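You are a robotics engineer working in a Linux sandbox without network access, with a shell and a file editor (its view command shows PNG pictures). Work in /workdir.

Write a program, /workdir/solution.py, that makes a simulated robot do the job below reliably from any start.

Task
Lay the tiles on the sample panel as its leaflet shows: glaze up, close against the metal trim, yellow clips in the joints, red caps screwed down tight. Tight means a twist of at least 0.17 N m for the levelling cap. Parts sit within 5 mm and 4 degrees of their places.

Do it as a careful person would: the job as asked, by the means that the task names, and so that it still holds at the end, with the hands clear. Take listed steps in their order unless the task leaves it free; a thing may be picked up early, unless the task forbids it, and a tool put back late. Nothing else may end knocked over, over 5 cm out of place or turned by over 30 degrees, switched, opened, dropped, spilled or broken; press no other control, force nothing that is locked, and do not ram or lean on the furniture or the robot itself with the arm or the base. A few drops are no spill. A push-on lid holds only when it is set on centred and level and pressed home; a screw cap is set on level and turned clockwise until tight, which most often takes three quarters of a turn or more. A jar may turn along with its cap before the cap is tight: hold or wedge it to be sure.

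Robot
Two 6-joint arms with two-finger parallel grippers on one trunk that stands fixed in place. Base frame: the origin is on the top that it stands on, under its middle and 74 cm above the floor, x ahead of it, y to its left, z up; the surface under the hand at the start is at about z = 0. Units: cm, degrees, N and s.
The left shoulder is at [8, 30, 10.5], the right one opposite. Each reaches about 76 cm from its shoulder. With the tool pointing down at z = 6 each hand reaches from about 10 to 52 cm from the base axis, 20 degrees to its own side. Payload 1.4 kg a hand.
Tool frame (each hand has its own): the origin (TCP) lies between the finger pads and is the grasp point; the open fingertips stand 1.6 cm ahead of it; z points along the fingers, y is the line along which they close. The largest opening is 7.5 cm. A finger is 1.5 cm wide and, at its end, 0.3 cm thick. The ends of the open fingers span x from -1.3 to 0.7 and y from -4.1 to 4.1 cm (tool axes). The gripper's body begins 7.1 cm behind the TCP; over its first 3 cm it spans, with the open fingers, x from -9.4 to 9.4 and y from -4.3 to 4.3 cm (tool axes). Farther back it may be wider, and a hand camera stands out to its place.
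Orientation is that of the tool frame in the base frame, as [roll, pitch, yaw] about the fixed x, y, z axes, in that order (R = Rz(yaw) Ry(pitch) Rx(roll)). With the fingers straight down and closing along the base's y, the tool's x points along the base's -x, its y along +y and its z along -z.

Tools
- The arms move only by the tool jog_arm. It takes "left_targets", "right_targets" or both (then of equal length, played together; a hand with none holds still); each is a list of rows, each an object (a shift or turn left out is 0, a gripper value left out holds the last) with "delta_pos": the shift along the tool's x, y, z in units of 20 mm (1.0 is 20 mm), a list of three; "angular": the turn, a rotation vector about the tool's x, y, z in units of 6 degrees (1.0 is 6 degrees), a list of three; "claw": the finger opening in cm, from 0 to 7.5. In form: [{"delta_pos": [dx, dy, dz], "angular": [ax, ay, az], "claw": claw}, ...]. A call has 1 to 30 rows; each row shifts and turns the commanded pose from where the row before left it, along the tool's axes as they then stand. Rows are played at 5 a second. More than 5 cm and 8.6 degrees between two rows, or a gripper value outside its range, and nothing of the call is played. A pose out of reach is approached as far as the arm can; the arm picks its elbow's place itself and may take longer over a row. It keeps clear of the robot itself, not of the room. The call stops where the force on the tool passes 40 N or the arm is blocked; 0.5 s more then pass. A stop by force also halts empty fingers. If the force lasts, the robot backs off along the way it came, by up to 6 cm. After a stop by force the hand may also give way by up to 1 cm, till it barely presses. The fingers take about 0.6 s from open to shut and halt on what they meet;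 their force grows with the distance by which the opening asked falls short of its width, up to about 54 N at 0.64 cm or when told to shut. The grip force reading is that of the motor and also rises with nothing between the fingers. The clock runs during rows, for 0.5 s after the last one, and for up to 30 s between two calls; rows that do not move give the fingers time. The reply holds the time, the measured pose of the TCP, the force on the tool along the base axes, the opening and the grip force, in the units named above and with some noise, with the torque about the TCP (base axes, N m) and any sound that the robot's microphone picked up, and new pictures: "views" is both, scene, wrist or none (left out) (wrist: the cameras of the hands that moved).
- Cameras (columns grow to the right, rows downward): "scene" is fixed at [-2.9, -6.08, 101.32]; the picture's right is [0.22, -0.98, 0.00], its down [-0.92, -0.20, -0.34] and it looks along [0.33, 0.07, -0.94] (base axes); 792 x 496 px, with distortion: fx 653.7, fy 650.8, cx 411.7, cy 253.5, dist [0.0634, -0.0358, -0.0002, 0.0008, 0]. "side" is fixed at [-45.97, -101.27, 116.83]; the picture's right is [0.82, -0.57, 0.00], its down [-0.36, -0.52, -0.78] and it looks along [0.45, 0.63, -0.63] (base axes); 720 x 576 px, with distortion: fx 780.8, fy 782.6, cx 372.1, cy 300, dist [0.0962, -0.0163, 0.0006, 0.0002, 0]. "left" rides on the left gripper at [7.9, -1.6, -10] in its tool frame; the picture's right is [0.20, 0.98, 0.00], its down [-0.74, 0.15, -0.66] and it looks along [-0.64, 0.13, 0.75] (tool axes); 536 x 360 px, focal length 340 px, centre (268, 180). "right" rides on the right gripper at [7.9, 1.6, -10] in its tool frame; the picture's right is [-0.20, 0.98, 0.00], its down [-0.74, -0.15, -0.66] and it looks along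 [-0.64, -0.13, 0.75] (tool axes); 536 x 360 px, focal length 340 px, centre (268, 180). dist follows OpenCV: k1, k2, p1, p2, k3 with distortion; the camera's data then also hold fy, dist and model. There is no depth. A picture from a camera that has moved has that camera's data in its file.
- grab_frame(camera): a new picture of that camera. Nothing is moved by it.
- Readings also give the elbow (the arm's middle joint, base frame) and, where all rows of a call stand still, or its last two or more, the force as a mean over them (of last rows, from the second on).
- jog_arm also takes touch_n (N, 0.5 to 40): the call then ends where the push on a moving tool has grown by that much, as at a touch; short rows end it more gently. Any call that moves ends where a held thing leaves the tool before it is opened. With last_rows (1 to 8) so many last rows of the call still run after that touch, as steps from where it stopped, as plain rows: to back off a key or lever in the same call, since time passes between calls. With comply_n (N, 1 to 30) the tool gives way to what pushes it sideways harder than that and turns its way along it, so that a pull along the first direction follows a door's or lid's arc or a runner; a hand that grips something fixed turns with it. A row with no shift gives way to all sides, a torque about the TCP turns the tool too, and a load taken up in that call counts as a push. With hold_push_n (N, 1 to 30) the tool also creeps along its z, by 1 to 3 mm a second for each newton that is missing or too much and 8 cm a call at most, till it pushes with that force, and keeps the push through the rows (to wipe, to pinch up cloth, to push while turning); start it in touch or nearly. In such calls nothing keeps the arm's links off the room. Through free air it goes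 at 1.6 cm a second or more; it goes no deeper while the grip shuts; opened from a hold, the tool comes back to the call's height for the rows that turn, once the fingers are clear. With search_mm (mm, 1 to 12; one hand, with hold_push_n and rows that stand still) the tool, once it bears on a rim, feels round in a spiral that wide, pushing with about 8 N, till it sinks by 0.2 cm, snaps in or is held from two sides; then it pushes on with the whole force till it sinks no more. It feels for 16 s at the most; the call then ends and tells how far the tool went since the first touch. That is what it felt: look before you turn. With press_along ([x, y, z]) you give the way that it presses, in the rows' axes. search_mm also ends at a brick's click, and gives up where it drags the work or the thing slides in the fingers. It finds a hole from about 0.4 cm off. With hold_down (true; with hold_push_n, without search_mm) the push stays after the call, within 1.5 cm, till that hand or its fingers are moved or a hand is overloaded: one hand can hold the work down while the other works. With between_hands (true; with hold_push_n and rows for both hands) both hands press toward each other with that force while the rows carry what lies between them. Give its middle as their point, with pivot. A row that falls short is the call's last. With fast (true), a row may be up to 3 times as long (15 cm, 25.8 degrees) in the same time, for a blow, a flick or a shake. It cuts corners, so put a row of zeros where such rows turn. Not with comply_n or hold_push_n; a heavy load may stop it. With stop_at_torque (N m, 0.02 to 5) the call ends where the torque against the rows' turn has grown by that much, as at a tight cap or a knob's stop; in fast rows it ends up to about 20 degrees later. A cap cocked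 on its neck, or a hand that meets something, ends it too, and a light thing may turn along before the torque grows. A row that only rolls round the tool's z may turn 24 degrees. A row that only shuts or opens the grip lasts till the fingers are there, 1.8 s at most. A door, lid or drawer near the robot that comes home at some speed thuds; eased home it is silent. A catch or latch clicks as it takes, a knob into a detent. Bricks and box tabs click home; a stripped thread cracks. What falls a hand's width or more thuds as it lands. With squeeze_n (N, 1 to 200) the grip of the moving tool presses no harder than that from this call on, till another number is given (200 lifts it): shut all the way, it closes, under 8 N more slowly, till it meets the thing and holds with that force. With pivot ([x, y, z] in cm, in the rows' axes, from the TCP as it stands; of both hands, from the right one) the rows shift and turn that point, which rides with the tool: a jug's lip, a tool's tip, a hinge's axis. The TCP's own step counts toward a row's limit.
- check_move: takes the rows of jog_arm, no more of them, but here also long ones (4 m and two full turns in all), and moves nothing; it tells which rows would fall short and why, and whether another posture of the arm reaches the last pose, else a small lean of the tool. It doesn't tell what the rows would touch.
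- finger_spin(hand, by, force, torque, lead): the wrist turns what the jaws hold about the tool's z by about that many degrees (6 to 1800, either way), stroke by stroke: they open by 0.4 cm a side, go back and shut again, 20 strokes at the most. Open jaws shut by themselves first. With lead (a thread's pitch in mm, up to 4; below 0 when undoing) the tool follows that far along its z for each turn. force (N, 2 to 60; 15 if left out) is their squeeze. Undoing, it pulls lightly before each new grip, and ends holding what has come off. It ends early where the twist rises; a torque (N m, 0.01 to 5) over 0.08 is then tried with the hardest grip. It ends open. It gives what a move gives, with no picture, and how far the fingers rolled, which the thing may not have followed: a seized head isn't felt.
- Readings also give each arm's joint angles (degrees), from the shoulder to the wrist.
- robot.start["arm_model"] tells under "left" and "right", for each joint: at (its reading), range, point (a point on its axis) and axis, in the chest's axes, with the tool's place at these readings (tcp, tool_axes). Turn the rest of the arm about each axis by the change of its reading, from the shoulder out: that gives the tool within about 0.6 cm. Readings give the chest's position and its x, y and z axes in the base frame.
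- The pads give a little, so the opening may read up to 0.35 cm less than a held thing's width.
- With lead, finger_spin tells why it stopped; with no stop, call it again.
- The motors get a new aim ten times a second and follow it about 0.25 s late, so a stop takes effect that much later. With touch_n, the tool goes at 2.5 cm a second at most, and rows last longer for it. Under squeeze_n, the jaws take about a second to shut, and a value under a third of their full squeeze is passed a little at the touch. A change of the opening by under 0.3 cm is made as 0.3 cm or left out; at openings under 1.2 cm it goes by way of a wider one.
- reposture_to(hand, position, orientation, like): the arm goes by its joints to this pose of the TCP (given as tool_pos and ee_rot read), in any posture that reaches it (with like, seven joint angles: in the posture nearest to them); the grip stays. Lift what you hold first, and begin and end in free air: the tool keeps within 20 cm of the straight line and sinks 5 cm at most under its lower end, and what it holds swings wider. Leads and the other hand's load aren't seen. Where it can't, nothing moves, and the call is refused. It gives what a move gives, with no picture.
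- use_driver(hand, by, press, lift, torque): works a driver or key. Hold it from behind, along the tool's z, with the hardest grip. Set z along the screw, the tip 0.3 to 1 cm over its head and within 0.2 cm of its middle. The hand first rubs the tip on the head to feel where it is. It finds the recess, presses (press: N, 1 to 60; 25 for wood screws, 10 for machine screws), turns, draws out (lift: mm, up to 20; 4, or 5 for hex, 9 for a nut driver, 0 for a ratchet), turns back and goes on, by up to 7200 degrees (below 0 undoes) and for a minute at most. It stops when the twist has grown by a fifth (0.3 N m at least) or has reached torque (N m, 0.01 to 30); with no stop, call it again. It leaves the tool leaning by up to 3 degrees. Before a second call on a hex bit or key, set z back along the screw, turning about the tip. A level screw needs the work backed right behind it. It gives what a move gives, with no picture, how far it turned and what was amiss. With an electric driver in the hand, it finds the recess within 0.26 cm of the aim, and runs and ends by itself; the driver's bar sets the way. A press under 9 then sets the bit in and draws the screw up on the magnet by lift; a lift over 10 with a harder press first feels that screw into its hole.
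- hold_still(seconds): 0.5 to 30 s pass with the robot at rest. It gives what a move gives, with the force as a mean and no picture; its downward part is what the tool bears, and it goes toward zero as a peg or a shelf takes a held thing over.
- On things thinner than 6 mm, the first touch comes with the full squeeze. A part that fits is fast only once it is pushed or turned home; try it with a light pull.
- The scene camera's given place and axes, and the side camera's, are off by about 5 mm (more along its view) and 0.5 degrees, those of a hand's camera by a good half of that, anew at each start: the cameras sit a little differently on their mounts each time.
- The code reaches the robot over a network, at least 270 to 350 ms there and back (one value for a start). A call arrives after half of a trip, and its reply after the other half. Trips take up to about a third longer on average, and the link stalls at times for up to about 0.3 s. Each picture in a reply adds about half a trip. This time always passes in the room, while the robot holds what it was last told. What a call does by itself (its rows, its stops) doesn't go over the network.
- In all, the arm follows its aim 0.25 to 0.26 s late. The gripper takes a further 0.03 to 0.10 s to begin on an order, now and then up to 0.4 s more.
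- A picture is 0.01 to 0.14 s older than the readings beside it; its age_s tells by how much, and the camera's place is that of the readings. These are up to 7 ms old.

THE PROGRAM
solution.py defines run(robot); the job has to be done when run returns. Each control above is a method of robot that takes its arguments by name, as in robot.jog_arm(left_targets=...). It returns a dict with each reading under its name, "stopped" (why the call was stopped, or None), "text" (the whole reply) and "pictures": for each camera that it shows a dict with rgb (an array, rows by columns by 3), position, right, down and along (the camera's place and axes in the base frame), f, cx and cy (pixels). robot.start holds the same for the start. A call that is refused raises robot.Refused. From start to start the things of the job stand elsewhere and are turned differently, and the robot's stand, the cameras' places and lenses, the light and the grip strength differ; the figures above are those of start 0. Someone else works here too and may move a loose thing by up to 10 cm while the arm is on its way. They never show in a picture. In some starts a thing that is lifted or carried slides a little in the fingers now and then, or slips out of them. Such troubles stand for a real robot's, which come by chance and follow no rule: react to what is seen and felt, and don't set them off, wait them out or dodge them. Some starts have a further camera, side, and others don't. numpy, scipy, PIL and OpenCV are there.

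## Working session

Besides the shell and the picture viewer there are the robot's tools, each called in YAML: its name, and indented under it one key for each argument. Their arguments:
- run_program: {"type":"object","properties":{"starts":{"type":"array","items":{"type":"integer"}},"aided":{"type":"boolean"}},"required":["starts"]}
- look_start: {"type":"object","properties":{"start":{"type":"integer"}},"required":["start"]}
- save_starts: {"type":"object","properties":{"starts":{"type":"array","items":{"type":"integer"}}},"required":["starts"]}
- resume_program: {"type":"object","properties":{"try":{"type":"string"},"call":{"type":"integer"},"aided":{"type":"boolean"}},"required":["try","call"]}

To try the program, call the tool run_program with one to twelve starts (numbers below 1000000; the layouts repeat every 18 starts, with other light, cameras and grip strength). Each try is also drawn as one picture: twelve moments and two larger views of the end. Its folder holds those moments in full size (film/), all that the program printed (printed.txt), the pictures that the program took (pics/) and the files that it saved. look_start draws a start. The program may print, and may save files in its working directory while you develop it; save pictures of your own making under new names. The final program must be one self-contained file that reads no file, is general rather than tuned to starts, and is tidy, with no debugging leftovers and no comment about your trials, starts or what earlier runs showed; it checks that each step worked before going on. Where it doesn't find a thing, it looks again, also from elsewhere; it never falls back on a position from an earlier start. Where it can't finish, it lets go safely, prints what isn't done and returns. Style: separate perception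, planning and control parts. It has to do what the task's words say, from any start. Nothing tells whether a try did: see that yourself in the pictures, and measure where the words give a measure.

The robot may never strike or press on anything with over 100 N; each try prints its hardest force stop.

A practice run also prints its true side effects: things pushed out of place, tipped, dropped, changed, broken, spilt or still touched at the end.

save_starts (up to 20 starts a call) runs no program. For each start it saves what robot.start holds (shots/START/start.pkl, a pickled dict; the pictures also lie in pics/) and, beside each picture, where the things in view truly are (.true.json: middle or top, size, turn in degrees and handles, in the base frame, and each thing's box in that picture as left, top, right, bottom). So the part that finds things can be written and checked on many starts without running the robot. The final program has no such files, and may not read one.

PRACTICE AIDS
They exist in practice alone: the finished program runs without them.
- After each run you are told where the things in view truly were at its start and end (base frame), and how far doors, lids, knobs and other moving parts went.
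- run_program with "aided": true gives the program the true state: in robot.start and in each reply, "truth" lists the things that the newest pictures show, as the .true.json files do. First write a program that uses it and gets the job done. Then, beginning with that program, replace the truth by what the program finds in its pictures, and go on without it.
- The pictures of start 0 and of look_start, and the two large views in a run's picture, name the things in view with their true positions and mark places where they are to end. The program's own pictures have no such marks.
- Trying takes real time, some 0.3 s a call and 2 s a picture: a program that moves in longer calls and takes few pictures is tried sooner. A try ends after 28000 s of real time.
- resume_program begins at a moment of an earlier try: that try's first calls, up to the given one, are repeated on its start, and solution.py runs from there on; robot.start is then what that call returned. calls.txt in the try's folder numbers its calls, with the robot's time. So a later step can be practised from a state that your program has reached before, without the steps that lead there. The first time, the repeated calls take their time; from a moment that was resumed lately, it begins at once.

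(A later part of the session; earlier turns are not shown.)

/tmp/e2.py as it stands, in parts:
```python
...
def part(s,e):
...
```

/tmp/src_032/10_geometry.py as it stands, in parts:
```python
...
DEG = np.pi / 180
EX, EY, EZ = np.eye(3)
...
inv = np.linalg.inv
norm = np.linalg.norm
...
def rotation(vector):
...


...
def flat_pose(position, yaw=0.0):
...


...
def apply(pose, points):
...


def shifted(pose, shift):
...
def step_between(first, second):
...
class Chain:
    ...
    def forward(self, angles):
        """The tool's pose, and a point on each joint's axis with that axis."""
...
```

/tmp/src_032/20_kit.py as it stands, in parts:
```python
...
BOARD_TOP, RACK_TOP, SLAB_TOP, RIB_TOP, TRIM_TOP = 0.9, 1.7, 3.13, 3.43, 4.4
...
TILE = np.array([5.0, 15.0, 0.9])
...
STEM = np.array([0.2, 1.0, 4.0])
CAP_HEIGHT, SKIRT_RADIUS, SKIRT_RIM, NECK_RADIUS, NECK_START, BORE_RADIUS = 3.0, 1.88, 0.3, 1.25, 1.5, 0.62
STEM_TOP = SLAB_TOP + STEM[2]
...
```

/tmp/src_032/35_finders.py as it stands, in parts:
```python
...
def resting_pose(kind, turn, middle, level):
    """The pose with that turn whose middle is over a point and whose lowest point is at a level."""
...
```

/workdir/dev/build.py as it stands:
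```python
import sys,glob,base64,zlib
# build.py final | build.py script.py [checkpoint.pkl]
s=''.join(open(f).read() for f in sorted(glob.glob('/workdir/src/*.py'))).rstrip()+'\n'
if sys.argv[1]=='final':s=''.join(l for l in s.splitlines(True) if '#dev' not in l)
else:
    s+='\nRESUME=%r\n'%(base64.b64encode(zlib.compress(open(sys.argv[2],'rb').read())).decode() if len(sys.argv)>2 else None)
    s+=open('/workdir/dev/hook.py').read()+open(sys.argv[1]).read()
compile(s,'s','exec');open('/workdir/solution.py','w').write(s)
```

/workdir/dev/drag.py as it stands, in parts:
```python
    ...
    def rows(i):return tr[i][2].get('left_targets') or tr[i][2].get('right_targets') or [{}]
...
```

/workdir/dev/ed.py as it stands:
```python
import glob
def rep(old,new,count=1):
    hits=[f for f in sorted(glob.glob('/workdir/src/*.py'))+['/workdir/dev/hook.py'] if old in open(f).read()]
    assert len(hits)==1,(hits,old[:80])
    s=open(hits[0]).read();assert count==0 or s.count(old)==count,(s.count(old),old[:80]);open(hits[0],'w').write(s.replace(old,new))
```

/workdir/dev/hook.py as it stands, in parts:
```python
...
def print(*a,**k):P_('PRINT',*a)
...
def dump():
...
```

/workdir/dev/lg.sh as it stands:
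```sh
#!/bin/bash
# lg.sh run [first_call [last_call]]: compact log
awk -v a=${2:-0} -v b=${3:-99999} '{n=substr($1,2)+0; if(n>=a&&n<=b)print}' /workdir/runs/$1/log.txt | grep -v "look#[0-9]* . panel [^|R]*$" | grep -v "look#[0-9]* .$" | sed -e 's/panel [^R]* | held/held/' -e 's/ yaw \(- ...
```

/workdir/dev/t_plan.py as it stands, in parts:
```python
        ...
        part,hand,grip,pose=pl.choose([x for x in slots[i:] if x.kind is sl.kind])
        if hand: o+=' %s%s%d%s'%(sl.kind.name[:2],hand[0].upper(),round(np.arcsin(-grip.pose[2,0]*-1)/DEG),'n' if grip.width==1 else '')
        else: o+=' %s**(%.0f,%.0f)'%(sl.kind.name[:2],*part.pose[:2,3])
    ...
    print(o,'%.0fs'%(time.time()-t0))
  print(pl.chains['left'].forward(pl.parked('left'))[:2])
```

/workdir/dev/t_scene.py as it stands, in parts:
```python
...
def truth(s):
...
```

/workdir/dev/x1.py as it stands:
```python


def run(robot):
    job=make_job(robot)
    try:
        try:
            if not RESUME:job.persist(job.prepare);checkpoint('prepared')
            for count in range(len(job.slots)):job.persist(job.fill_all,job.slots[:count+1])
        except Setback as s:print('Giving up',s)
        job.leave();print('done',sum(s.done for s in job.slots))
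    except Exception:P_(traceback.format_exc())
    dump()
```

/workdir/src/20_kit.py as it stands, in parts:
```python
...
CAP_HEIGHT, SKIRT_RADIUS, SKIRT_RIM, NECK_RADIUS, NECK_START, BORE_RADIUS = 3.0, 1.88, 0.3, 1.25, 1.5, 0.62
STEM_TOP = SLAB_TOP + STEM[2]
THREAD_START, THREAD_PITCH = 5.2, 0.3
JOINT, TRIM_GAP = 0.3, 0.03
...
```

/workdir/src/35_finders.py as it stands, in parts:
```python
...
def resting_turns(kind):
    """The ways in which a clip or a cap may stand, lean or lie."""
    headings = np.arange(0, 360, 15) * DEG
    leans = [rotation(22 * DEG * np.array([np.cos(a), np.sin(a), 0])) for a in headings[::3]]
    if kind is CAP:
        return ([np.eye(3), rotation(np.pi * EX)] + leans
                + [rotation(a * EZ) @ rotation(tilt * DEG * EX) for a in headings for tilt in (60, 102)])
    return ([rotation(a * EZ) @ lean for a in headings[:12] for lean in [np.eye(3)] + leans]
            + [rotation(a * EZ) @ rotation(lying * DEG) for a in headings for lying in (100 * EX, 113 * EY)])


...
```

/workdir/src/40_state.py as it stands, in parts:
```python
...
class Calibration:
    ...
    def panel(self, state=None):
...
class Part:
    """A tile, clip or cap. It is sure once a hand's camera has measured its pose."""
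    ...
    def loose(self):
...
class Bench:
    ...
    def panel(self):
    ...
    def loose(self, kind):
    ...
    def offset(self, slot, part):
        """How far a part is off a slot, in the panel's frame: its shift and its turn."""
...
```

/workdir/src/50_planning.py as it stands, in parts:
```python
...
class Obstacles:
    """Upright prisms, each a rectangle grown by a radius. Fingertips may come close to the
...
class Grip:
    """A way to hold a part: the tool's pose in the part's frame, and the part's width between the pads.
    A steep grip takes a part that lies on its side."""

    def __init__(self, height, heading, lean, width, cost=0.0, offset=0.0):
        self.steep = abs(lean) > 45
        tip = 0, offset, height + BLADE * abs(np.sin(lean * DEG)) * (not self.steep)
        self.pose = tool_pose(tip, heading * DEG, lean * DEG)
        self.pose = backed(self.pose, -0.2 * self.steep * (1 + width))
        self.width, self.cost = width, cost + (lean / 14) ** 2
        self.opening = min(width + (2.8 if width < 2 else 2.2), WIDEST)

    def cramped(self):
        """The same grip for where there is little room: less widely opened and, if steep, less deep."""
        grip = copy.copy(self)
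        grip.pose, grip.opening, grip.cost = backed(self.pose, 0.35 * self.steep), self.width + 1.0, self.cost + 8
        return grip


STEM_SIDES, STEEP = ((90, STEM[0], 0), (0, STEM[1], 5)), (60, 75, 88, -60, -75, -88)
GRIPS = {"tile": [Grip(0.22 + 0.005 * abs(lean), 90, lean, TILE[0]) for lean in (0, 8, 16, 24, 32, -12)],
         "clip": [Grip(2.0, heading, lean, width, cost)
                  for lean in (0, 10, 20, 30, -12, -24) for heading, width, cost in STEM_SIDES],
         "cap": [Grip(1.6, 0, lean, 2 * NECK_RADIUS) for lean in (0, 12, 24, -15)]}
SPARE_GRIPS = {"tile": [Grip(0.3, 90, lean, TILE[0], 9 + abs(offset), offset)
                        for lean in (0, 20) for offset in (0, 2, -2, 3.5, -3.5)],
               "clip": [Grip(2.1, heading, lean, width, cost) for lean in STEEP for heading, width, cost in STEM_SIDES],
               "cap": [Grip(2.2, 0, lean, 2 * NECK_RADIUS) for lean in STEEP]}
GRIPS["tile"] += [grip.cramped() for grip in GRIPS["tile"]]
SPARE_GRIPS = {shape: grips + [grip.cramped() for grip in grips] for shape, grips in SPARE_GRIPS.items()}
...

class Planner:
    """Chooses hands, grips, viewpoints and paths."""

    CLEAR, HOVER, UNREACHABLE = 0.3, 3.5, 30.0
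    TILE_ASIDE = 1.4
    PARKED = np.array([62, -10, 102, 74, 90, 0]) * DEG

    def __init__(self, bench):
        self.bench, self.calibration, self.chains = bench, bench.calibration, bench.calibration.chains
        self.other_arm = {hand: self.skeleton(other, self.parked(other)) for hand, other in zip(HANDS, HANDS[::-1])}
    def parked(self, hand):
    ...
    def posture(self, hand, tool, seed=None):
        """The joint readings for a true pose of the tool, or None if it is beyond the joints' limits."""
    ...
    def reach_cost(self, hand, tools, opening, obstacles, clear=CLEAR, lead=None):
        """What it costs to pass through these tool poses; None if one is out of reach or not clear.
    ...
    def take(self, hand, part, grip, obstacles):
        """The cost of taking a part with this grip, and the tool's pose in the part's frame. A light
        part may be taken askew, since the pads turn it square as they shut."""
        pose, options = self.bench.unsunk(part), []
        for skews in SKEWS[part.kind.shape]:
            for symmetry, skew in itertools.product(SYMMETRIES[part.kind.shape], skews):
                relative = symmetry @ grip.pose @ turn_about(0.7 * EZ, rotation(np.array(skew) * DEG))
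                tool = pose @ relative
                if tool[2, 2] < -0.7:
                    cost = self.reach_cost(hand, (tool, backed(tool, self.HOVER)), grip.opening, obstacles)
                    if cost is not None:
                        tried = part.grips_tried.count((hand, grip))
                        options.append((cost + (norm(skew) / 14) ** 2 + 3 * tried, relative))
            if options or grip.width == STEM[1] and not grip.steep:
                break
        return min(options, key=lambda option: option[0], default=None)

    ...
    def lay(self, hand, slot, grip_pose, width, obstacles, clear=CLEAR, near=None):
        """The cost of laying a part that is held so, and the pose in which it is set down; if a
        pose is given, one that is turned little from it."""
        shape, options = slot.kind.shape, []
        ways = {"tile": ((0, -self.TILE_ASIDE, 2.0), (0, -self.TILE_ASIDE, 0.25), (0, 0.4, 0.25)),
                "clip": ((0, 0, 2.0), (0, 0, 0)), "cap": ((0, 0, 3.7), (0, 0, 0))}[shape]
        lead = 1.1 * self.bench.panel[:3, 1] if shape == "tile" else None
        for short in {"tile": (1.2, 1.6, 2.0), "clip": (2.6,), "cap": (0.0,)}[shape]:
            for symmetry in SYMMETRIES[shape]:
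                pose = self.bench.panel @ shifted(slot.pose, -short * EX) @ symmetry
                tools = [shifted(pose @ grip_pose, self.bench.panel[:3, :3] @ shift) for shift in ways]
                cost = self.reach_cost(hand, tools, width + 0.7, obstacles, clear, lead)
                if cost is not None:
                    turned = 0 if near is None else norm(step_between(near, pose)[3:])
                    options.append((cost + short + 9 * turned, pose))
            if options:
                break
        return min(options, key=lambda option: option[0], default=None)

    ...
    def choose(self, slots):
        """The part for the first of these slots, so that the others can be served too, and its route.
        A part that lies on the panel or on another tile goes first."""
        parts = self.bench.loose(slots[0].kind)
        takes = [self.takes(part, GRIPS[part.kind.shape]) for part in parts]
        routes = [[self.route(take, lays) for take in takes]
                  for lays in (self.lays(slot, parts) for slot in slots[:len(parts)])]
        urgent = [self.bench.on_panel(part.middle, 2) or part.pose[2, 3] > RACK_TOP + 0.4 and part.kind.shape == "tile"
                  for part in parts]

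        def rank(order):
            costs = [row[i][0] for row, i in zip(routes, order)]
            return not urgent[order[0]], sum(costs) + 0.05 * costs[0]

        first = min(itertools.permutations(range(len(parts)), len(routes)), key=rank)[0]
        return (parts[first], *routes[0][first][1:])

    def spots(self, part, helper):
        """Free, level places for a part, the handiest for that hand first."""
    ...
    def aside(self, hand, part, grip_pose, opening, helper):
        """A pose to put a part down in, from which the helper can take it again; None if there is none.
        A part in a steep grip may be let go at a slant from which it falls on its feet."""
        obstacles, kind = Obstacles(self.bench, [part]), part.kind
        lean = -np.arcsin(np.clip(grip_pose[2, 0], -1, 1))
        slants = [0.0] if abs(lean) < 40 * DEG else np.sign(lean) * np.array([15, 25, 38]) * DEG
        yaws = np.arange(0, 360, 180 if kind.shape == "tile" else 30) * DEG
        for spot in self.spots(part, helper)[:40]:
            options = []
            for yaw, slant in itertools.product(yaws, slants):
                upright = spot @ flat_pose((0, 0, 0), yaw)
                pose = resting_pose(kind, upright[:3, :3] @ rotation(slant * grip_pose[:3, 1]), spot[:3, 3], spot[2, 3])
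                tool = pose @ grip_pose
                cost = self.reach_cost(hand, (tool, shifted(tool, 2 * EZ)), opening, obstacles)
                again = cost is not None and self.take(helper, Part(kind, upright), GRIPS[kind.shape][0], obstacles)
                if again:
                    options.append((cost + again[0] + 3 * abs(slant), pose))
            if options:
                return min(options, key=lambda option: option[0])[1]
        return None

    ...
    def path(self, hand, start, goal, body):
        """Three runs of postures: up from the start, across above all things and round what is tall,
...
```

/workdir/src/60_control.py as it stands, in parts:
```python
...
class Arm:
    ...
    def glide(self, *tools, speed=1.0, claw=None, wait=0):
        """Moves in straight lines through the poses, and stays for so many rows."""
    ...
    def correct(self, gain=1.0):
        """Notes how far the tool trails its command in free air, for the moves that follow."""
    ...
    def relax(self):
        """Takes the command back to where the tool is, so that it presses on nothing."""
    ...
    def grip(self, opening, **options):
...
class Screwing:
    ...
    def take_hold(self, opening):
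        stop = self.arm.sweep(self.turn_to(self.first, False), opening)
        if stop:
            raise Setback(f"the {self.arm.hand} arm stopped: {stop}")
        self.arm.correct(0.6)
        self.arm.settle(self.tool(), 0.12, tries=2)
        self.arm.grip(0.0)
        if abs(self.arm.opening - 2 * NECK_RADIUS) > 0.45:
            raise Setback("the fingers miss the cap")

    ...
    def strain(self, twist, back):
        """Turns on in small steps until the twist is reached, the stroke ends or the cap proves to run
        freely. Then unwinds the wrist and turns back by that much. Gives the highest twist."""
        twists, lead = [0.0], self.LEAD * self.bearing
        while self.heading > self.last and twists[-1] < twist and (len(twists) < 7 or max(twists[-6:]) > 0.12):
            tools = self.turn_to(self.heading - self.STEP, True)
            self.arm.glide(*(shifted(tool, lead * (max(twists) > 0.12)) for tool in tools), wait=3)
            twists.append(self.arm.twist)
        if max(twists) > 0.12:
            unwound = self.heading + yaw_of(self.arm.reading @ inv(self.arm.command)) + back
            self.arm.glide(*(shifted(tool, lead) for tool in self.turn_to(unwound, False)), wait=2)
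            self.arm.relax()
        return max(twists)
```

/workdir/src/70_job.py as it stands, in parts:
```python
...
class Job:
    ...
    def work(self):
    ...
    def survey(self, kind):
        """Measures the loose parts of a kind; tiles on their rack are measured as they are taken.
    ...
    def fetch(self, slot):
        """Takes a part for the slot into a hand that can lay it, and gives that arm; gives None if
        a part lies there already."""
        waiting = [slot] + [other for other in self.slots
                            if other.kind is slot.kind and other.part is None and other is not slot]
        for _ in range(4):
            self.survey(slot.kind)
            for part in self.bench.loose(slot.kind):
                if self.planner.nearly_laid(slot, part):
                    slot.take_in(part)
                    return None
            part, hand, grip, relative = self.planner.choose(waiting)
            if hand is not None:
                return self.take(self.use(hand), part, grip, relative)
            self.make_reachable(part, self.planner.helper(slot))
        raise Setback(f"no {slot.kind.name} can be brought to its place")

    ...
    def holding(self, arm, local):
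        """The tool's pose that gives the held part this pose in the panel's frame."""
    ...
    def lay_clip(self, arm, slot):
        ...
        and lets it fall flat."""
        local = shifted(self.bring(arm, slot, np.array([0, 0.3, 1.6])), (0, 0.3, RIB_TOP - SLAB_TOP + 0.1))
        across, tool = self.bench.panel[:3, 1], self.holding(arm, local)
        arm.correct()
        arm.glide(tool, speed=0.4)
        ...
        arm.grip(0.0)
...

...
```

```bash
cd /workdir; python - <<'E'
import sys; sys.path.insert(0,'/workdir/dev')
from ed import rep
rep('''    A steep grip takes a part that lies on its side."""''','''    A steep grip takes a part that lies on its side or stands on its head."""''')
rep('''GRIPS = {"tile": [Grip(0.22 + 0.005 * abs(lean), 90, lean, TILE[0]) for lean in (0, 8, 16, 24, 32, -12)],''',
'''GRIPS = {"tile": [Grip(0.22 + 0.005 * abs(lean), heading, lean, TILE[0])
                  for lean in (0, 8, 16, 24, 32, -12) for heading in (90, -90)],''')
rep('''               "cap": [Grip(2.2, 0, lean, 2 * NECK_RADIUS) for lean in STEEP]}''',
'''               "cap": [Grip(2.2, 0, lean, 2 * NECK_RADIUS) for lean in STEEP]
               + [Grip(0.15, 0, lean, 2 * SKIRT_RADIUS) for lean in (150, -150, 170, -170)]}''')
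rep('''class Planner:
    """Chooses''','''def turning_cost(kind, symmetry):
    """A tile is rather not swung round above the work."""
    return 2.0 * (kind.shape == "tile" and symmetry[0, 0] < 0)


class Planner:
    """Chooses''')
rep('''                        tried = part.grips_tried.count((hand, grip))
                        options.append((cost + (norm(skew) / 14) ** 2 + 3 * tried, relative))''',
'''                        cost += turning_cost(part.kind, symmetry) + 3 * part.grips_tried.count((hand, grip))
                        options.append((cost + (norm(skew) / 14) ** 2, relative))''')
rep('''                    turned = 0 if near is None else norm(step_between(near, pose)[3:])
                    options.append((cost + short + 9 * turned, pose))''',
'''                    cost += turning_cost(slot.kind, symmetry) if near is None else 9 * norm(step_between(near, pose)[3:])
                    options.append((cost + short, pose))''')
rep('''        A part that lies on the panel or on another tile goes first."""''','''        A part that lies on the panel or on another tile goes first, and tiles go along their rows."""''')
rep('''            costs = [row[i][0] for row, i in zip(routes, order)]
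''','''            crossings = [self.bench.offset(slot, parts[i])[0][0] * (slot.kind.shape == "tile")
                         for slot, i in zip(slots, order)]
            costs = [row[i][0] + 0.04 * crossing ** 2 for row, i, crossing in zip(routes, order, crossings)]
''')
rep('''        A part in a steep grip may be let go at a slant from which it falls on its feet."""
        obstacles, kind = Obstacles(self.bench, [part]), part.kind
        lean = -np.arcsin(np.clip(grip_pose[2, 0], -1, 1))
        slants = [0.0] if abs(lean) < 40 * DEG else np.sign(lean) * np.array([15, 25, 38]) * DEG
        yaws = np.arange(0, 360, 180 if kind.shape == "tile" else 30) * DEG
        for spot in self.spots(part, helper)[:40]:
            options = []
            for yaw, slant in itertools.product(yaws, slants):
                upright = spot @ flat_pose((0, 0, 0), yaw)
                pose = resting_pose(kind, upright[:3, :3] @ rotation(slant * grip_pose[:3, 1]), spot[:3, 3], spot[2, 3])
                tool = pose @ grip_pose
                cost = self.reach_cost(hand, (tool, shifted(tool, 2 * EZ)), opening, obstacles)
                again = cost is not None and self.take(helper, Part(kind, upright), GRIPS[kind.shape][0], obstacles)
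                if again:
                    options.append((cost + again[0] + 3 * abs(slant), pose))
''','''        A part in a steep grip may be let go at a slant from which it falls on its feet, and a cap
        that stood on its head is laid on its side."""
        obstacles, kind = Obstacles(self.bench, [part]), part.kind
        lean = np.arctan2(-grip_pose[2, 0], -grip_pose[2, 2]) / DEG
        rest, regrip, slants = 0, GRIPS[kind.shape][0], (0,) if abs(lean) < 40 else (15, 25, 38)
        if abs(lean) > 120:
            rest, regrip, slants = CAP_LYING, SPARE_GRIPS[kind.shape][1], CAP_LYING + np.array([0, 12, 24])
        axis = np.sign(lean) * grip_pose[:3, 1]
        yaws = np.arange(0, 360, 180 if kind.shape == "tile" else 30) * DEG
        for spot in self.spots(part, helper)[:40]:
            options = []
            for yaw, slant in itertools.product(yaws, slants):
                pose, rested = (resting_pose(kind, spot[:3, :3] @ rotation(yaw * EZ) @ rotation(angle * DEG * axis),
                                             spot[:3, 3], spot[2, 3]) for angle in (slant, rest))
                tool = pose @ grip_pose
                cost = self.reach_cost(hand, (tool, shifted(tool, 2 * EZ)), opening, obstacles)
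                again = cost is not None and self.take(helper, Part(kind, rested), regrip, obstacles)
                if again:
                    options.append((cost + again[0] + 3 * slant * DEG, pose))
''')
rep('''STEM_TOP = SLAB_TOP + STEM[2]
''','''CAP_LYING, STEM_TOP = 102, SLAB_TOP + STEM[2]
''')
rep('''for tilt in (60, 102)])''','''for tilt in (60, CAP_LYING)])''')
rep('''        across, tool = self.bench.panel[:3, 1], self.holding(arm, local)
        arm.correct()''','''        across, tool = self.bench.panel[:3, 1], self.holding(arm, local)
        arm.correct()''')
rep('''        arm.grip(0.0)
        arm.glide(shifted(tool, -0.85 * across), shifted(tool, -0.45 * across), speed=0.25)''','''        arm.relax()
        arm.grip(0.0)
        arm.glide(shifted(arm.tool, -0.9 * across), shifted(arm.tool, -0.45 * across), speed=0.25)''')
rep('''        for _ in range(4):
            self.survey(slot.kind)''','''        for _ in range(5):
            self.survey(slot.kind)''')
E
cd dev; python - <<'E'
s=open('t_plan.py').read()
s=s.replace("""        if hand: o+=' %s%s%d%s'%(sl.kind.name[:2],hand[0].upper(),round(np.arcsin(-grip.pose[2,0]*-1)/DEG),'n' if grip.width==1 else '')""",
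"""        if hand and sl.kind.shape=='tile':
            lay=pl.lay(hand,sl,grip.pose,grip.width,Obstacles(b,b.loose(sl.kind)));t0_,t1_=part.pose@pose,lay[1]@grip.pose
            o+=' %s%s%d[x%.0f %s%s r%.0f,%.0f]'%(sl.kind.name[:2],hand[0].upper(),round(np.arcsin(-grip.pose[2,0])/DEG),apply(inv(b.panel),part.middle)[0],'+-'[int(t0_[1,0]>0)],'+-'[int(t1_[1,0]>0)],pl.posture(hand,t0_)[5]/DEG,pl.posture(hand,t1_)[5]/DEG)
        elif hand: o+=' %s%s%d%s'%(sl.kind.name[:2],hand[0].upper(),round(np.arcsin(-grip.pose[2,0])/DEG),'n' if grip.width==1 else '')""")
s=s.replace("  print(pl.chains['left'].forward(pl.parked('left'))[:2])\n","")
open('t_plan.py','w').write(s)
E
(OMP_NUM_THREADS=1 python t_plan.py 0 1 2 3 4 5 6 7 8 >/tmp/p1 &  OMP_NUM_THREADS=1 python t_plan.py 9 10 11 12 13 14 15 16 17 > /tmp/p2; wait); cat /tmp/p1 /tmp/p2; python - <<'E'
from t_plan import *
print([truth(s)[0]['centre'][1] for s in range(18)])
E
```

```text
0 grL0[x-1 -- r-94,-65] whR16[x-1 ++ r-74,-49] clL-12 clL10 whL32[x-9 -- r-33,-76] grL8[x-9 -- r-99,-47] clL0 clL10 grL-12[x-18 ++ r57,100] whR0[x-18 ++ r-55,-36] caL0 caL12 caL0 caR12 17s
1 grL0[x-1 -- r-94,-65] whR16[x-1 ++ r-74,-49] clL-12 clL10 whL32[x-9 -- r-33,-76] grL8[x-9 -- r-99,-47] clL0 clL10 grL-12[x-18 ++ r57,100] whR0[x-18 ++ r-55,-36] caL0 caL12 caL0 caR12 13s
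2 grL0[x-1 -- r-94,-65] whR16[x-1 ++ r-74,-49] clL0 clL10 whL32[x-9 -- r-33,-76] grL8[x-9 -- r-99,-47] clL0 cl**(17,15) grL-12[x-18 ++ r57,100] whR0[x-18 ++ r-55,-36] caL0 caL12 caL0 caR12 15s
3 grL0[x-1 -- r-94,-65] whR16[x-1 ++ r-74,-49] clL0 clL10 whL32[x-9 -- r-33,-76] grL8[x-9 -- r-99,-47] clL0 clR10 grL-12[x-18 ++ r57,100] whR0[x-18 ++ r-55,-36] caL0 caL12 caL0 caR12 14s
4 grL0[x-1 -- r-94,-65] whR16[x-1 ++ r-74,-49] clL0 clL10 whL32[x-9 -- r-33,-76] grL8[x-9 -- r-99,-47] clL0 clL10 grL-12[x-18 ++ r57,100] whR0[x-18 ++ r-55,-36] caL0 caL12 caL0 caR12 15s
5 grL0[x-1 -- r-94,-65] whR16[x-1 ++ r-74,-49] clL-12 clL10 whL32[x-9 -- r-33,-76] grL8[x-9 -- r-99,-47] clL-24 clL10 grL-12[x-18 ++ r57,100] whR0[x-18 ++ r-55,-36] caL0 caL12 caL0 caR12 15s
6 grL0[x-1 -- r-87,-59] whR8[x-1 ++ r-77,-52] clL0 clL10 whR24[x-9 ++ r-83,-37] grL8[x-9 -- r-90,-42] clL0 clR0 grL0[x-18 -- r-84,-50] whR0[x-18 ++ r-64,-41] caL12 caR12 caL0 caR0 16s
7 grL0[x-1 -- r-94,-65] whR16[x-1 ++ r-74,-49] clL-12 clL10 whL32[x-9 -- r-33,-76] grL8[x-9 -- r-99,-47] clL0 clR10 grL-12[x-18 ++ r57,100] whR0[x-18 ++ r-55,-36] caL0 caL12 caL0 caR12 15s
8 grL8[x-1 -- r-83,-57] whR8[x-1 ++ r-84,-57] clL0 clR10 whR16[x-9 ++ r-88,-40] grL16[x-9 -- r-86,-39] clL0 clR30 grL0[x-18 -- r-73,-44] whR0[x-18 ++ r-75,-46] caL12 caR12 caL12 caR0 15s
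9 grL0[x-1 -- r-94,-65] whR16[x-1 ++ r-74,-49] clL0 clL10 whL32[x-9 -- r-33,-76] grL8[x-9 -- r-99,-47] clL-24 cl**(18,13) grL-12[x-18 ++ r57,100] whR0[x-18 ++ r-55,-36] caL0 caL12 caL0 caR12 16s
10 grL0[x-1 -- r-87,-59] whR8[x-1 ++ r-77,-52] clL-12 clL10 whR24[x-9 ++ r-83,-37] grL16[x-9 -- r-95,-44] clL0 clR0 grL0[x-18 -- r-84,-50] whR0[x-18 ++ r-64,-41] caL12 caR12 caL0 caR0 14s
11 grL0[x-1 -- r-94,-65] whR16[x-1 ++ r-74,-49] clL0 clL10 whL32[x-9 -- r-33,-76] grL8[x-9 -- r-99,-47] clL0 clL10 grL-12[x-18 ++ r57,100] whR0[x-18 ++ r-55,-36] caL0 caL12 caL0 caR12 15s
12 grL0[x-1 -- r-94,-65] whR16[x-1 ++ r-74,-49] clL0 clL10 whL32[x-9 -- r-33,-76] grL8[x-9 -- r-99,-47] clL0 clR10 grL-12[x-18 ++ r57,100] whR0[x-18 ++ r-55,-36] caL0 caL12 caL0 caR12 16s
13 grL8[x-1 ++ r65,91] whL32[x-1 -- r-47,-69] clL0 clL0 whL16[x-9 -- r-39,-86] grL0[x-9 -- r-112,-55] clL0 clL0 grL0[x-18 ++ r48,86] whL8[x-18 -- r-30,-53] caL0 caL12 caL0 caL0 14s
14 grL0[x-1 -- r-97,-69] whR24[x-1 ++ r-73,-48] clL-24 clL0 whL16[x-18 -- r-27,-73] grL8[x-9 -- r-104,-49] clL0 clL10 grL0[x-18 ++ r60,102] whR8[x-9 ++ r-63,-36] caL0 caL12 caL0 caR12 15s
15 grL0[x-1 -- r-94,-65] whR16[x-1 ++ r-74,-49] clL-12 clL10 whL32[x-9 -- r-33,-76] grL8[x-9 -- r-99,-47] clL-12 clL10 grL-12[x-18 ++ r57,100] whR0[x-18 ++ r-55,-36] caL0 caL12 caL0 caR12 15s
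16 grL0[x-1 -- r-94,-65] whR16[x-1 ++ r-74,-49] clL0 clL10 whL32[x-9 -- r-33,-76] grL8[x-9 -- r-99,-47] clL0 clR10 grL-12[x-18 ++ r57,100] whR0[x-18 ++ r-55,-36] caL0 caL12 caL0 caR12 15s
17 grL0[x-1 -- r-94,-65] whR16[x-1 ++ r-74,-49] clL0 clL10 whL32[x-9 -- r-33,-76] grL8[x-9 -- r-99,-47] clL0 clL10 grL-12[x-18 ++ r57,100] whR0[x-18 ++ r-55,-36] caL0 caL12 caL0 caR12 13s
[9.5, 9.5, 9.5, 9.5, 9.5, 9.5, 4.5, 9.5, -0.5, 9.5, 4.5, 9.5, 9.5, 19.5, 12.0, 9.5, 9.5, 9.5]
```

```bash
cd /workdir; for d in runs/031_*; do echo -n "${d##*_} "; grep -E "take (green|white)|feel past|feels nothing" $d/log.txt | sed -E 's/.*take (..)[a-z]* tile (.)[a-z]* \[([0-9]+)[^ ]* (-?[0-9]+).* lean (-?[0-9]+).*/\1\2\5(\3)/; s/.*feel past ([-0-9.]+).*/f\1/; s/.*feels nothing.*/NOTHING/' | tr '\n' ' '; echo; done
```

```text
start55 grl-0(37) f0.06 whr16(45) f0.00 whl24(29) f-0.43 grl-0(29) f-0.01 grl-0(45) f0.23 whr-0(37) f-0.19 
start57 grl-0(36) f0.21 whr16(44) f-0.32 whl24(28) f-0.32 grl8(44) f-0.01 grl-0(28) f0.33 whr-0(36) f0.02 
start60 grl-0(28) f-0.13 whr16(45) f-0.08 whr32(37) f-0.05 grl8(44) f-0.14 grl-0(36) f-0.24 whr-0(28) f0.11 
start62 grl8(45) f0.06 whr8(37) f-0.18 whr16(45) f-0.20 grl16(37) f-0.02 grl-0(29) f-0.08 whr-0(29) f-0.25 
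start63 grl-0(29) f-0.11 whr16(45) f0.35 whl24(29) f-0.53 grl8(46) f0.12 grl-0(37) f0.04 whr-0(37) f-0.03 
start64 grl-0(38) f0.10 whr8(38) f-0.12 whr24(46) whr24(29) f-0.06 grl8(46) f-0.08 grl-0(29) f-0.04 whr-0(38) f0.05 
start69 grl-0(29) f0.15 whr16(46) f-0.07 whl24(29) f-0.32 grl8(46) f-0.04 grl-0(38) f-0.01 whr-0(37) f0.05 
start71 grl-0(29) f0.01 whr8(45) f-0.05 whl24(28) f-0.57 grl8(45) f0.10 grl-0(37) f-0.01 whr-0(37) f-0.25 
start72 grl-0(29) f-0.08 whr16(45) f0.02 whl24(29) NOTHING whl-0(29) f-0.13 grl8(46) f0.51 grl-0(37) f0.00 whr-0(37) f-0.01 
start74 grl-0(30) f0.10 whr16(46) f-0.21 whl24(30) f-0.51 grl8(46) f0.24 grl-0(38) f0.18 whr-0(38) f0.01 
start77 grl-0(29) f-0.10 whr16(46) f-0.25 whl32(29) f-0.51 grl8(46) f-0.02 grl-0(37) f-0.22 whr-0(37) f0.02 
start79 grl-0(29) f0.15 whr16(46) f0.11 whl24(29) f-0.19 grl8(45) f0.14 grl-0(37) f0.50 whr-0(37) f0.08 
```

```bash
cd /workdir; python - <<'E'
import sys; sys.path.insert(0,'/workdir/dev')
from ed import rep
rep('''            crossings = [self.bench.offset(slot, parts[i])[0][0] * (slot.kind.shape == "tile")
                         for slot, i in zip(slots, order)]
            costs = [row[i][0] + 0.04 * crossing ** 2 for row, i, crossing in zip(routes, order, crossings)]
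''','''            beyond = [max(0.0, self.bench.offset(slot, parts[i])[0][0]) * (slot.kind.shape == "tile")
                      for slot, i in zip(slots, order)]
            costs = [row[i][0] + 0.05 * way ** 2 for row, i, way in zip(routes, order, beyond)]
''')
rep('''goes first, and tiles go along their rows."""''','''goes first. Tiles are rather not carried
        over the rows that are laid."""''')
E
cat > dev/mkck.py <<'E'
# mkck.py run call : a checkpoint for any call, from the last one before it
import pickle,sys,glob
d='/workdir/runs/'+sys.argv[1];n=int(sys.argv[2]);tr=pickle.load(open(d+'/trace.pkl','rb'))
f=max((f for f in glob.glob(d+'/ck_*.pkl') if int(f[-7:-4])<=n),key=lambda f:int(f[-7:-4]));c=pickle.load(open(f,'rb'))
for m,ctl,k,r,cm in tr:
    if m<=n:c['readings'].update({a:b for a,b in r.items() if a!='truth'})
    if m==n+1:c['arms']={h:(cm[h],v[1]*0,None,v[3]) for h,v in c['arms'].items()}
c['calls']=n;pickle.dump(c,open('/tmp/ck.pkl','wb'));print(f)
E
sed 's/            if not RESUME:job.persist(job.prepare);checkpoint(.prepared.)/            job.upset=True/' dev/x1.py > dev/x5.py; cat dev/x5.py
cd dev; (OMP_NUM_THREADS=1 python t_plan.py 0 2 6 >/tmp/p1 &  OMP_NUM_THREADS=1 python t_plan.py 8 10 13 14 > /tmp/p2; wait); cat /tmp/p1 /tmp/p2; cd ..; python dev/mkck.py 034_start9 702; python dev/build.py dev/x5.py /tmp/ck.pkl
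```

```text
def run(robot):
    job=make_job(robot)
    try:
        try:
            job.upset=True
            for count in range(len(job.slots)):job.persist(job.fill_all,job.slots[:count+1])
        except Setback as s:print('Giving up',s)
        job.leave();print('done',sum(s.done for s in job.slots))
    except Exception:P_(traceback.format_exc())
    dump()
0 grL0[x-1 -- r-94,-65] whR16[x-1 ++ r-74,-49] clL-12 clL10 whL24[x-18 -- r-26,-72] grL8[x-9 -- r-99,-47] clL0 clL10 grL-12[x-18 ++ r57,100] whR0[x-9 ++ r-63,-36] caL0 caL12 caL0 caR12 16s
2 grL0[x-1 -- r-94,-65] whR16[x-1 ++ r-74,-49] clL0 clL10 whL24[x-18 -- r-26,-72] grL8[x-9 -- r-99,-47] clL0 cl**(17,15) grL-12[x-18 ++ r57,100] whR0[x-9 ++ r-63,-36] caL0 caL12 caL0 caR12 17s
6 grL0[x-1 -- r-87,-59] whR8[x-1 ++ r-77,-52] clL0 clL10 whR24[x-9 ++ r-83,-37] grL8[x-9 -- r-90,-42] clL0 clR0 grL0[x-18 -- r-84,-50] whR0[x-18 ++ r-64,-41] caL12 caR12 caL0 caR0 17s
8 grL8[x-1 -- r-83,-57] whR8[x-1 ++ r-84,-57] clL0 clR10 whR16[x-9 ++ r-88,-40] grL16[x-9 -- r-86,-39] clL0 clR30 grL0[x-18 -- r-73,-44] whR0[x-18 ++ r-75,-46] caL12 caR12 caL12 caR0 16s
10 grL0[x-1 -- r-87,-59] whR8[x-1 ++ r-77,-52] clL-12 clL10 whR24[x-9 ++ r-83,-37] grL16[x-9 -- r-95,-44] clL0 clR0 grL0[x-18 -- r-84,-50] whR0[x-18 ++ r-64,-41] caL12 caR12 caL0 caR0 15s
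13 grL8[x-1 ++ r65,91] whL32[x-1 -- r-47,-69] clL0 clL0 whL16[x-9 -- r-39,-86] grL0[x-9 -- r-112,-55] clL0 clL0 grL0[x-18 ++ r48,86] whL8[x-18 -- r-30,-53] caL0 caL12 caL0 caL0 14s
14 grL0[x-1 -- r-97,-69] whR24[x-1 ++ r-73,-48] clL-24 clL0 whL16[x-18 -- r-27,-73] grL8[x-9 -- r-104,-49] clL0 clL10 grL0[x-18 ++ r60,102] whR8[x-9 ++ r-63,-36] caL0 caL12 caL0 caR12 16s
/workdir/runs/034_start9/ck_688.pkl
```

resume_program:
  try: "034_start9"
  call: 702
  aided: true

```text
start 9: the program ran to its end; ended at 1812 s after 105 calls; force stops 0; side effects: none; picture: runs/035_start9/film.png
truly, at the start (base frame, cm): tile sample panel middle [38.5, 9.5, 2.7], turned -90.0 degrees; green brick tile middle [46.0, 37.0, 2.2], turned -90.0 degrees; white brick tile middle [46.0, -18.0, 2.2], turned -90.0 degrees; white brick tile middle [37.8, -18.0, 2.2], turned -90.0 degrees; green brick tile middle [37.8, 37.0, 2.2], turned -90.0 degrees; green brick tile middle [29.6, 37.0, 2.2], turned -90.0 degrees; white brick tile middle [29.6, -18.0, 2.2], turned -90.0 degrees; levelling clip middle [20.2, 35.3, 2.9], turned 102.0 degrees; levelling clip middle [17.2, 26.7, 2.3], turned -68.0 degrees; levelling clip middle [18.1, 20.4, 2.5], turned -94.0 degrees; levelling clip middle [16.0, 13.2, 0.9], turned 170.0 degrees; levelling cap middle [23.0, 5.5, 2.4], turned -90.0 degrees; levelling cap middle [19.6, -1.9, 2.4], turned 50.0 degrees; levelling cap middle [21.7, -9.2, 2.4], turned 126.0 degrees; levelling cap middle [20.2, -16.3, 2.4], turned 107.0 degrees; tile sample kit board middle [34.5, 9.5, 0.9], turned -90.0 degrees
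truly, at the end (base frame, cm): tile sample panel middle [38.7, 9.5, 2.7], turned -90.0 degrees; green brick tile middle [39.5, 2.1, 3.9], turned 92.0 degrees; white brick tile middle [44.7, 1.9, 3.9], turned -90.0 degrees; white brick tile middle [34.2, 1.6, 3.9], turned -90.0 degrees; green brick tile middle [34.1, 17.2, 3.9], turned 90.0 degrees; green brick tile middle [44.7, 17.2, 3.9], turned 90.0 degrees; white brick tile middle [39.5, 17.2, 3.9], turned -89.0 degrees; levelling clip middle [42.1, 20.2, 5.1], turned -92.0 degrees; levelling clip middle [36.9, 14.2, 5.1], turned -93.0 degrees; levelling clip middle [42.1, 4.9, 5.1], turned -92.0 degrees; levelling clip middle [36.9, -1.1, 5.1], turned 87.0 degrees; levelling cap middle [42.1, 20.2, 5.8], turned -69.0 degrees; levelling cap middle [36.9, 14.2, 5.8], turned 20.0 degrees; levelling cap middle [42.1, 4.9, 5.8], turned 122.0 degrees; levelling cap middle [36.9, -1.1, 5.8], turned 24.0 degrees; wax tin middle [23.0, 73.5, 1.0], turned -90.0 degrees
[807 1812] PRINT done 14
```

```bash
cd /workdir; W=170 dev/lg.sh 035_start9 702 765 | grep -v relax;  python dev/mkck.py 034_start6 638; python dev/build.py dev/x5.py /tmp/ck.pkl
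```

```text
[703 1556] scan ca?(26,-5,0.9)
[705 1563] detect cap [25.02 -5.33 4.09] tilt 180 est-true [-0.09 -0.03 0.19] true [-22.9 -30. 2.4] yaw -75 tilt 180
[706 1570] take cap left [25.02 -5.33 4.09] lean -30 w 3.76
[708 1577] measure cap True 85/98 d [-0.03 0.02 0.02 0.76 0.85 -1.25] est-true [-0.11 0. 0.2] true [-22.9 -30. 2.4] yaw -75 tilt 180 tilt 179
[714 1586] look#2 l held 61/84 d [-0.14 0.02 -0.09 0.5 0.12 -0.2] est-true [-0.1 -0.03 0.15] true [-22.9 -29.9 3.3] yaw -75 tilt 179
[720 1600] put aside cap [21.94 -5.47 3.49] tilt 113
[722 1606] detect cap [21.49 -5.63 2.91] tilt 102 est-true [-0.02 -0.04 0.1] true [-25. -30.3 2.5] yaw 124 tilt 102
[723 1615] take cap right [21.49 -5.63 2.91] lean 75 w 2.5
[725 1621] look#4 r panel 44/50 REJ corr [-0.02 0.01 -0.03 0.01 0.09 0.01]
[725 1621] measure cap True 80/97 d [-0.1 0.12 0.1 -0.04 -0.68 0.63] est-true [-0.11 0.1 0.22] true [-25. -30.3 2.5] yaw 124 tilt 102 tilt 101
[730 1629] look#5 r | held 74/78 d [0.13 -0.03 0.15 0.27 1.45 -0.68] est-true [-0.21 0.07 0.11] true [-25.3 -30.2 3.7] yaw 136 tilt 104
[736 1642] put aside cap [22.65 -5.71 1.49] tilt 25
[738 1646] detect cap [22.77 -5.81 0.91] tilt 0 est-true [0.01 -0.02 0.01] true [-25.2 -30.5 2.4] 67
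[738 1646] take cap right [22.77 -5.81 0.91] lean 12 w 2.5
[740 1649] measure cap True 101/113 d [0.01 0.01 0. 0.05 0.02 -0.99] est-true [0.02 -0.01 0.02] true [-25.2 -30.5 2.4] 67 tilt 0
[745 1657] look#8 r held 81/88 d [0.02 0. -0.07 0.03 0.09 -0.04] est-true [-0. 0.03 0.06] true [-25.2 -30.7 3.4] yaw 66 tilt 1
[747 1661] look#9 r held 73/87 d [0.01 0.01 0.01 -0.35 0.28 0.01] est-true [-0.05 0.03 0.02] true [-10.6 -25.6 9.5] 47
[758 1680] locate cap sd [0.01 0.04 0.04] 106/131 d [0.17 -0.18] est-true [0.01 -0.01 0.08] true [-10.4 -26. 6.7] 46 ERR [0.09 -0.11 0.95] 39.5
/workdir/runs/034_start6/ck_625.pkl
```

resume_program:
  try: "034_start6"
  call: 638
  aided: true

```text
start 6: the program ran to its end; ended at 1968 s after 229 calls; force stops 0; side effects: none; picture: runs/036_start6/film.png
truly, at the start (base frame, cm): tile sample panel middle [38.5, 4.5, 2.7], turned -90.0 degrees; green brick tile middle [46.0, 32.0, 2.2], turned -90.0 degrees; white brick tile middle [46.0, -23.0, 2.2], turned -90.0 degrees; white brick tile middle [37.8, -23.0, 2.2], turned -90.0 degrees; green brick tile middle [37.8, 32.0, 2.2], turned -90.0 degrees; green brick tile middle [29.6, 32.0, 2.2], turned -90.0 degrees; white brick tile middle [29.6, -23.0, 2.2], turned -90.0 degrees; levelling clip middle [17.6, 33.9, 2.5], turned -38.0 degrees; levelling clip middle [20.6, 28.9, 2.9], turned 79.0 degrees; levelling clip middle [20.4, 15.4, 2.9], turned -173.0 degrees; levelling clip middle [12.8, 9.9, 2.0], turned -179.0 degrees; levelling cap middle [23.0, 0.5, 2.4], turned -90.0 degrees; levelling cap middle [11.0, -0.9, 1.5], turned 111.0 degrees; levelling cap middle [18.0, -12.3, 2.0], turned -90.0 degrees; levelling cap middle [20.5, -23.1, 2.4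], turned -122.0 degrees; tile sample kit board middle [34.5, 4.5, 0.9], turned -90.0 degrees
truly, at the end (base frame, cm): tile sample panel middle [38.7, 4.5, 2.7], turned -90.0 degrees; green brick tile middle [39.3, -2.9, 3.9], turned 93.0 degrees; white brick tile middle [44.5, -2.9, 3.9], turned -89.0 degrees; white brick tile middle [39.5, 12.2, 3.9], turned -88.0 degrees; green brick tile middle [34.3, 12.2, 3.9], turned 90.0 degrees; green brick tile middle [44.7, 12.2, 3.9], turned 90.0 degrees; white brick tile middle [34.0, -3.2, 3.9], turned -89.0 degrees; levelling clip middle [36.9, 9.2, 5.1], turned -93.0 degrees; levelling clip middle [42.1, 15.2, 5.1], turned -92.0 degrees; levelling clip middle [36.7, -6.2, 5.1], turned 88.0 degrees; levelling clip middle [41.8, -0.1, 5.1], turned 89.0 degrees; levelling cap middle [42.1, 15.2, 5.8], turned -148.0 degrees; levelling cap middle [41.8, -0.1, 5.8], turned 132.0 degrees; levelling cap middle [36.7, -6.2, 5.8], turned 171.0 degrees; levelling cap middle [36.9, 9.2, 5.8], turned -178.0 degrees; brown mailer right inner wall middle [10.3, 75.9, 0.2], turned to 0.0 degrees (shut 90.0, open 0.0)
truly, parts that move: brown mailer right inner wall turns from 90 (shut) to 0 (open) degrees: 0 at the start, 0 to 0 on the way, 0 at the end
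[867 1968] PRINT done 14
```

```bash
cd /workdir; W=170 dev/lg.sh 036_start6 638 700 | grep -v relax
```

```text
[639 1394] scan ca(11,-1,0.0) ca(20,-23,0.9) ca?(37,-1,4.3)
[641 1401] detect cap [36.35 -1.31 7.48] tilt 178 est-true [0.06 -0.02 0.18] true [-10.6 -21. 5.8] yaw 64 tilt 180
[641 1401] take cap right [36.35 -1.31 7.48] lean -30 w 3.76
[643 1409] measure cap True 77/94 d [0.05 0.06 -0.06 -0.22 0.36 -1.27] est-true [0.1 0.03 0.12] true [-10.6 -21. 5.8] yaw 64 tilt 180 tilt 178
[648 1417] look#2 r held 58/81 d [-0.3 0.01 0.03 -0.01 2.03 -0.02] est-true [0.16 0.06 0.05] true [-10.7 -21. 6.6] yaw 64 tilt 179
[654 1433] put aside cap [15.32 6.71 2.71] tilt 114
[658 1447] look#3 l panel 54/68 REJ corr [-0.01 0.04 -0.13 0.03 0.07 -0.15]
[658 1447] detect cap [16.68 6.38 2.17] tilt 102 est-true [0.1 -0.14 0.26] true [-31.6 -12.5 1.6] yaw -27 tilt 102
[658 1447] take cap left [10.69 -0.95 0.02] lean 12 w 2.5
[660 1452] look#4 l panel 18/27 REJ corr [-0. 0. -0. 0. 0. -0.]
[660 1452] measure cap True 90/110 d [-0.01 -0.37 0.32 0.15 -0.08 -0.96] est-true [0.02 -0.3 0.34] true [-36.2 -20.7 1.5] 111 tilt 0
[665 1459] look#5 l | held 74/87 d [0.12 -0.02 -0.15 0.53 -0.12 -0.04] est-true [0.09 -0.15 0.48] true [-36.3 -20.6 2.4] yaw 111 tilt 1
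[667 1465] look#6 l held 74/88 d [0. 0. -0.02 -0.17 -0.06 -0.02] est-true [0.1 -0.07 0.16] true [-5.6 -19.9 9.4] 151
[678 1484] locate cap sd [0.03 0.03 0.04] 103/123 d [0.14 0.05] est-true [0.11 0.09 0.12] true [-5.2 -19.9 6.7] 152 ERR [0.09 0.09 0.99] -39.1
```

```bash
cd /workdir; cp -r src /tmp/src_036; python dev/build.py dev/x4.py; awk 'length>120' src/*
```

```text
                    cost += turning_cost(slot.kind, symmetry) if near is None else 9 * norm(step_between(near, pose)[3:])
```

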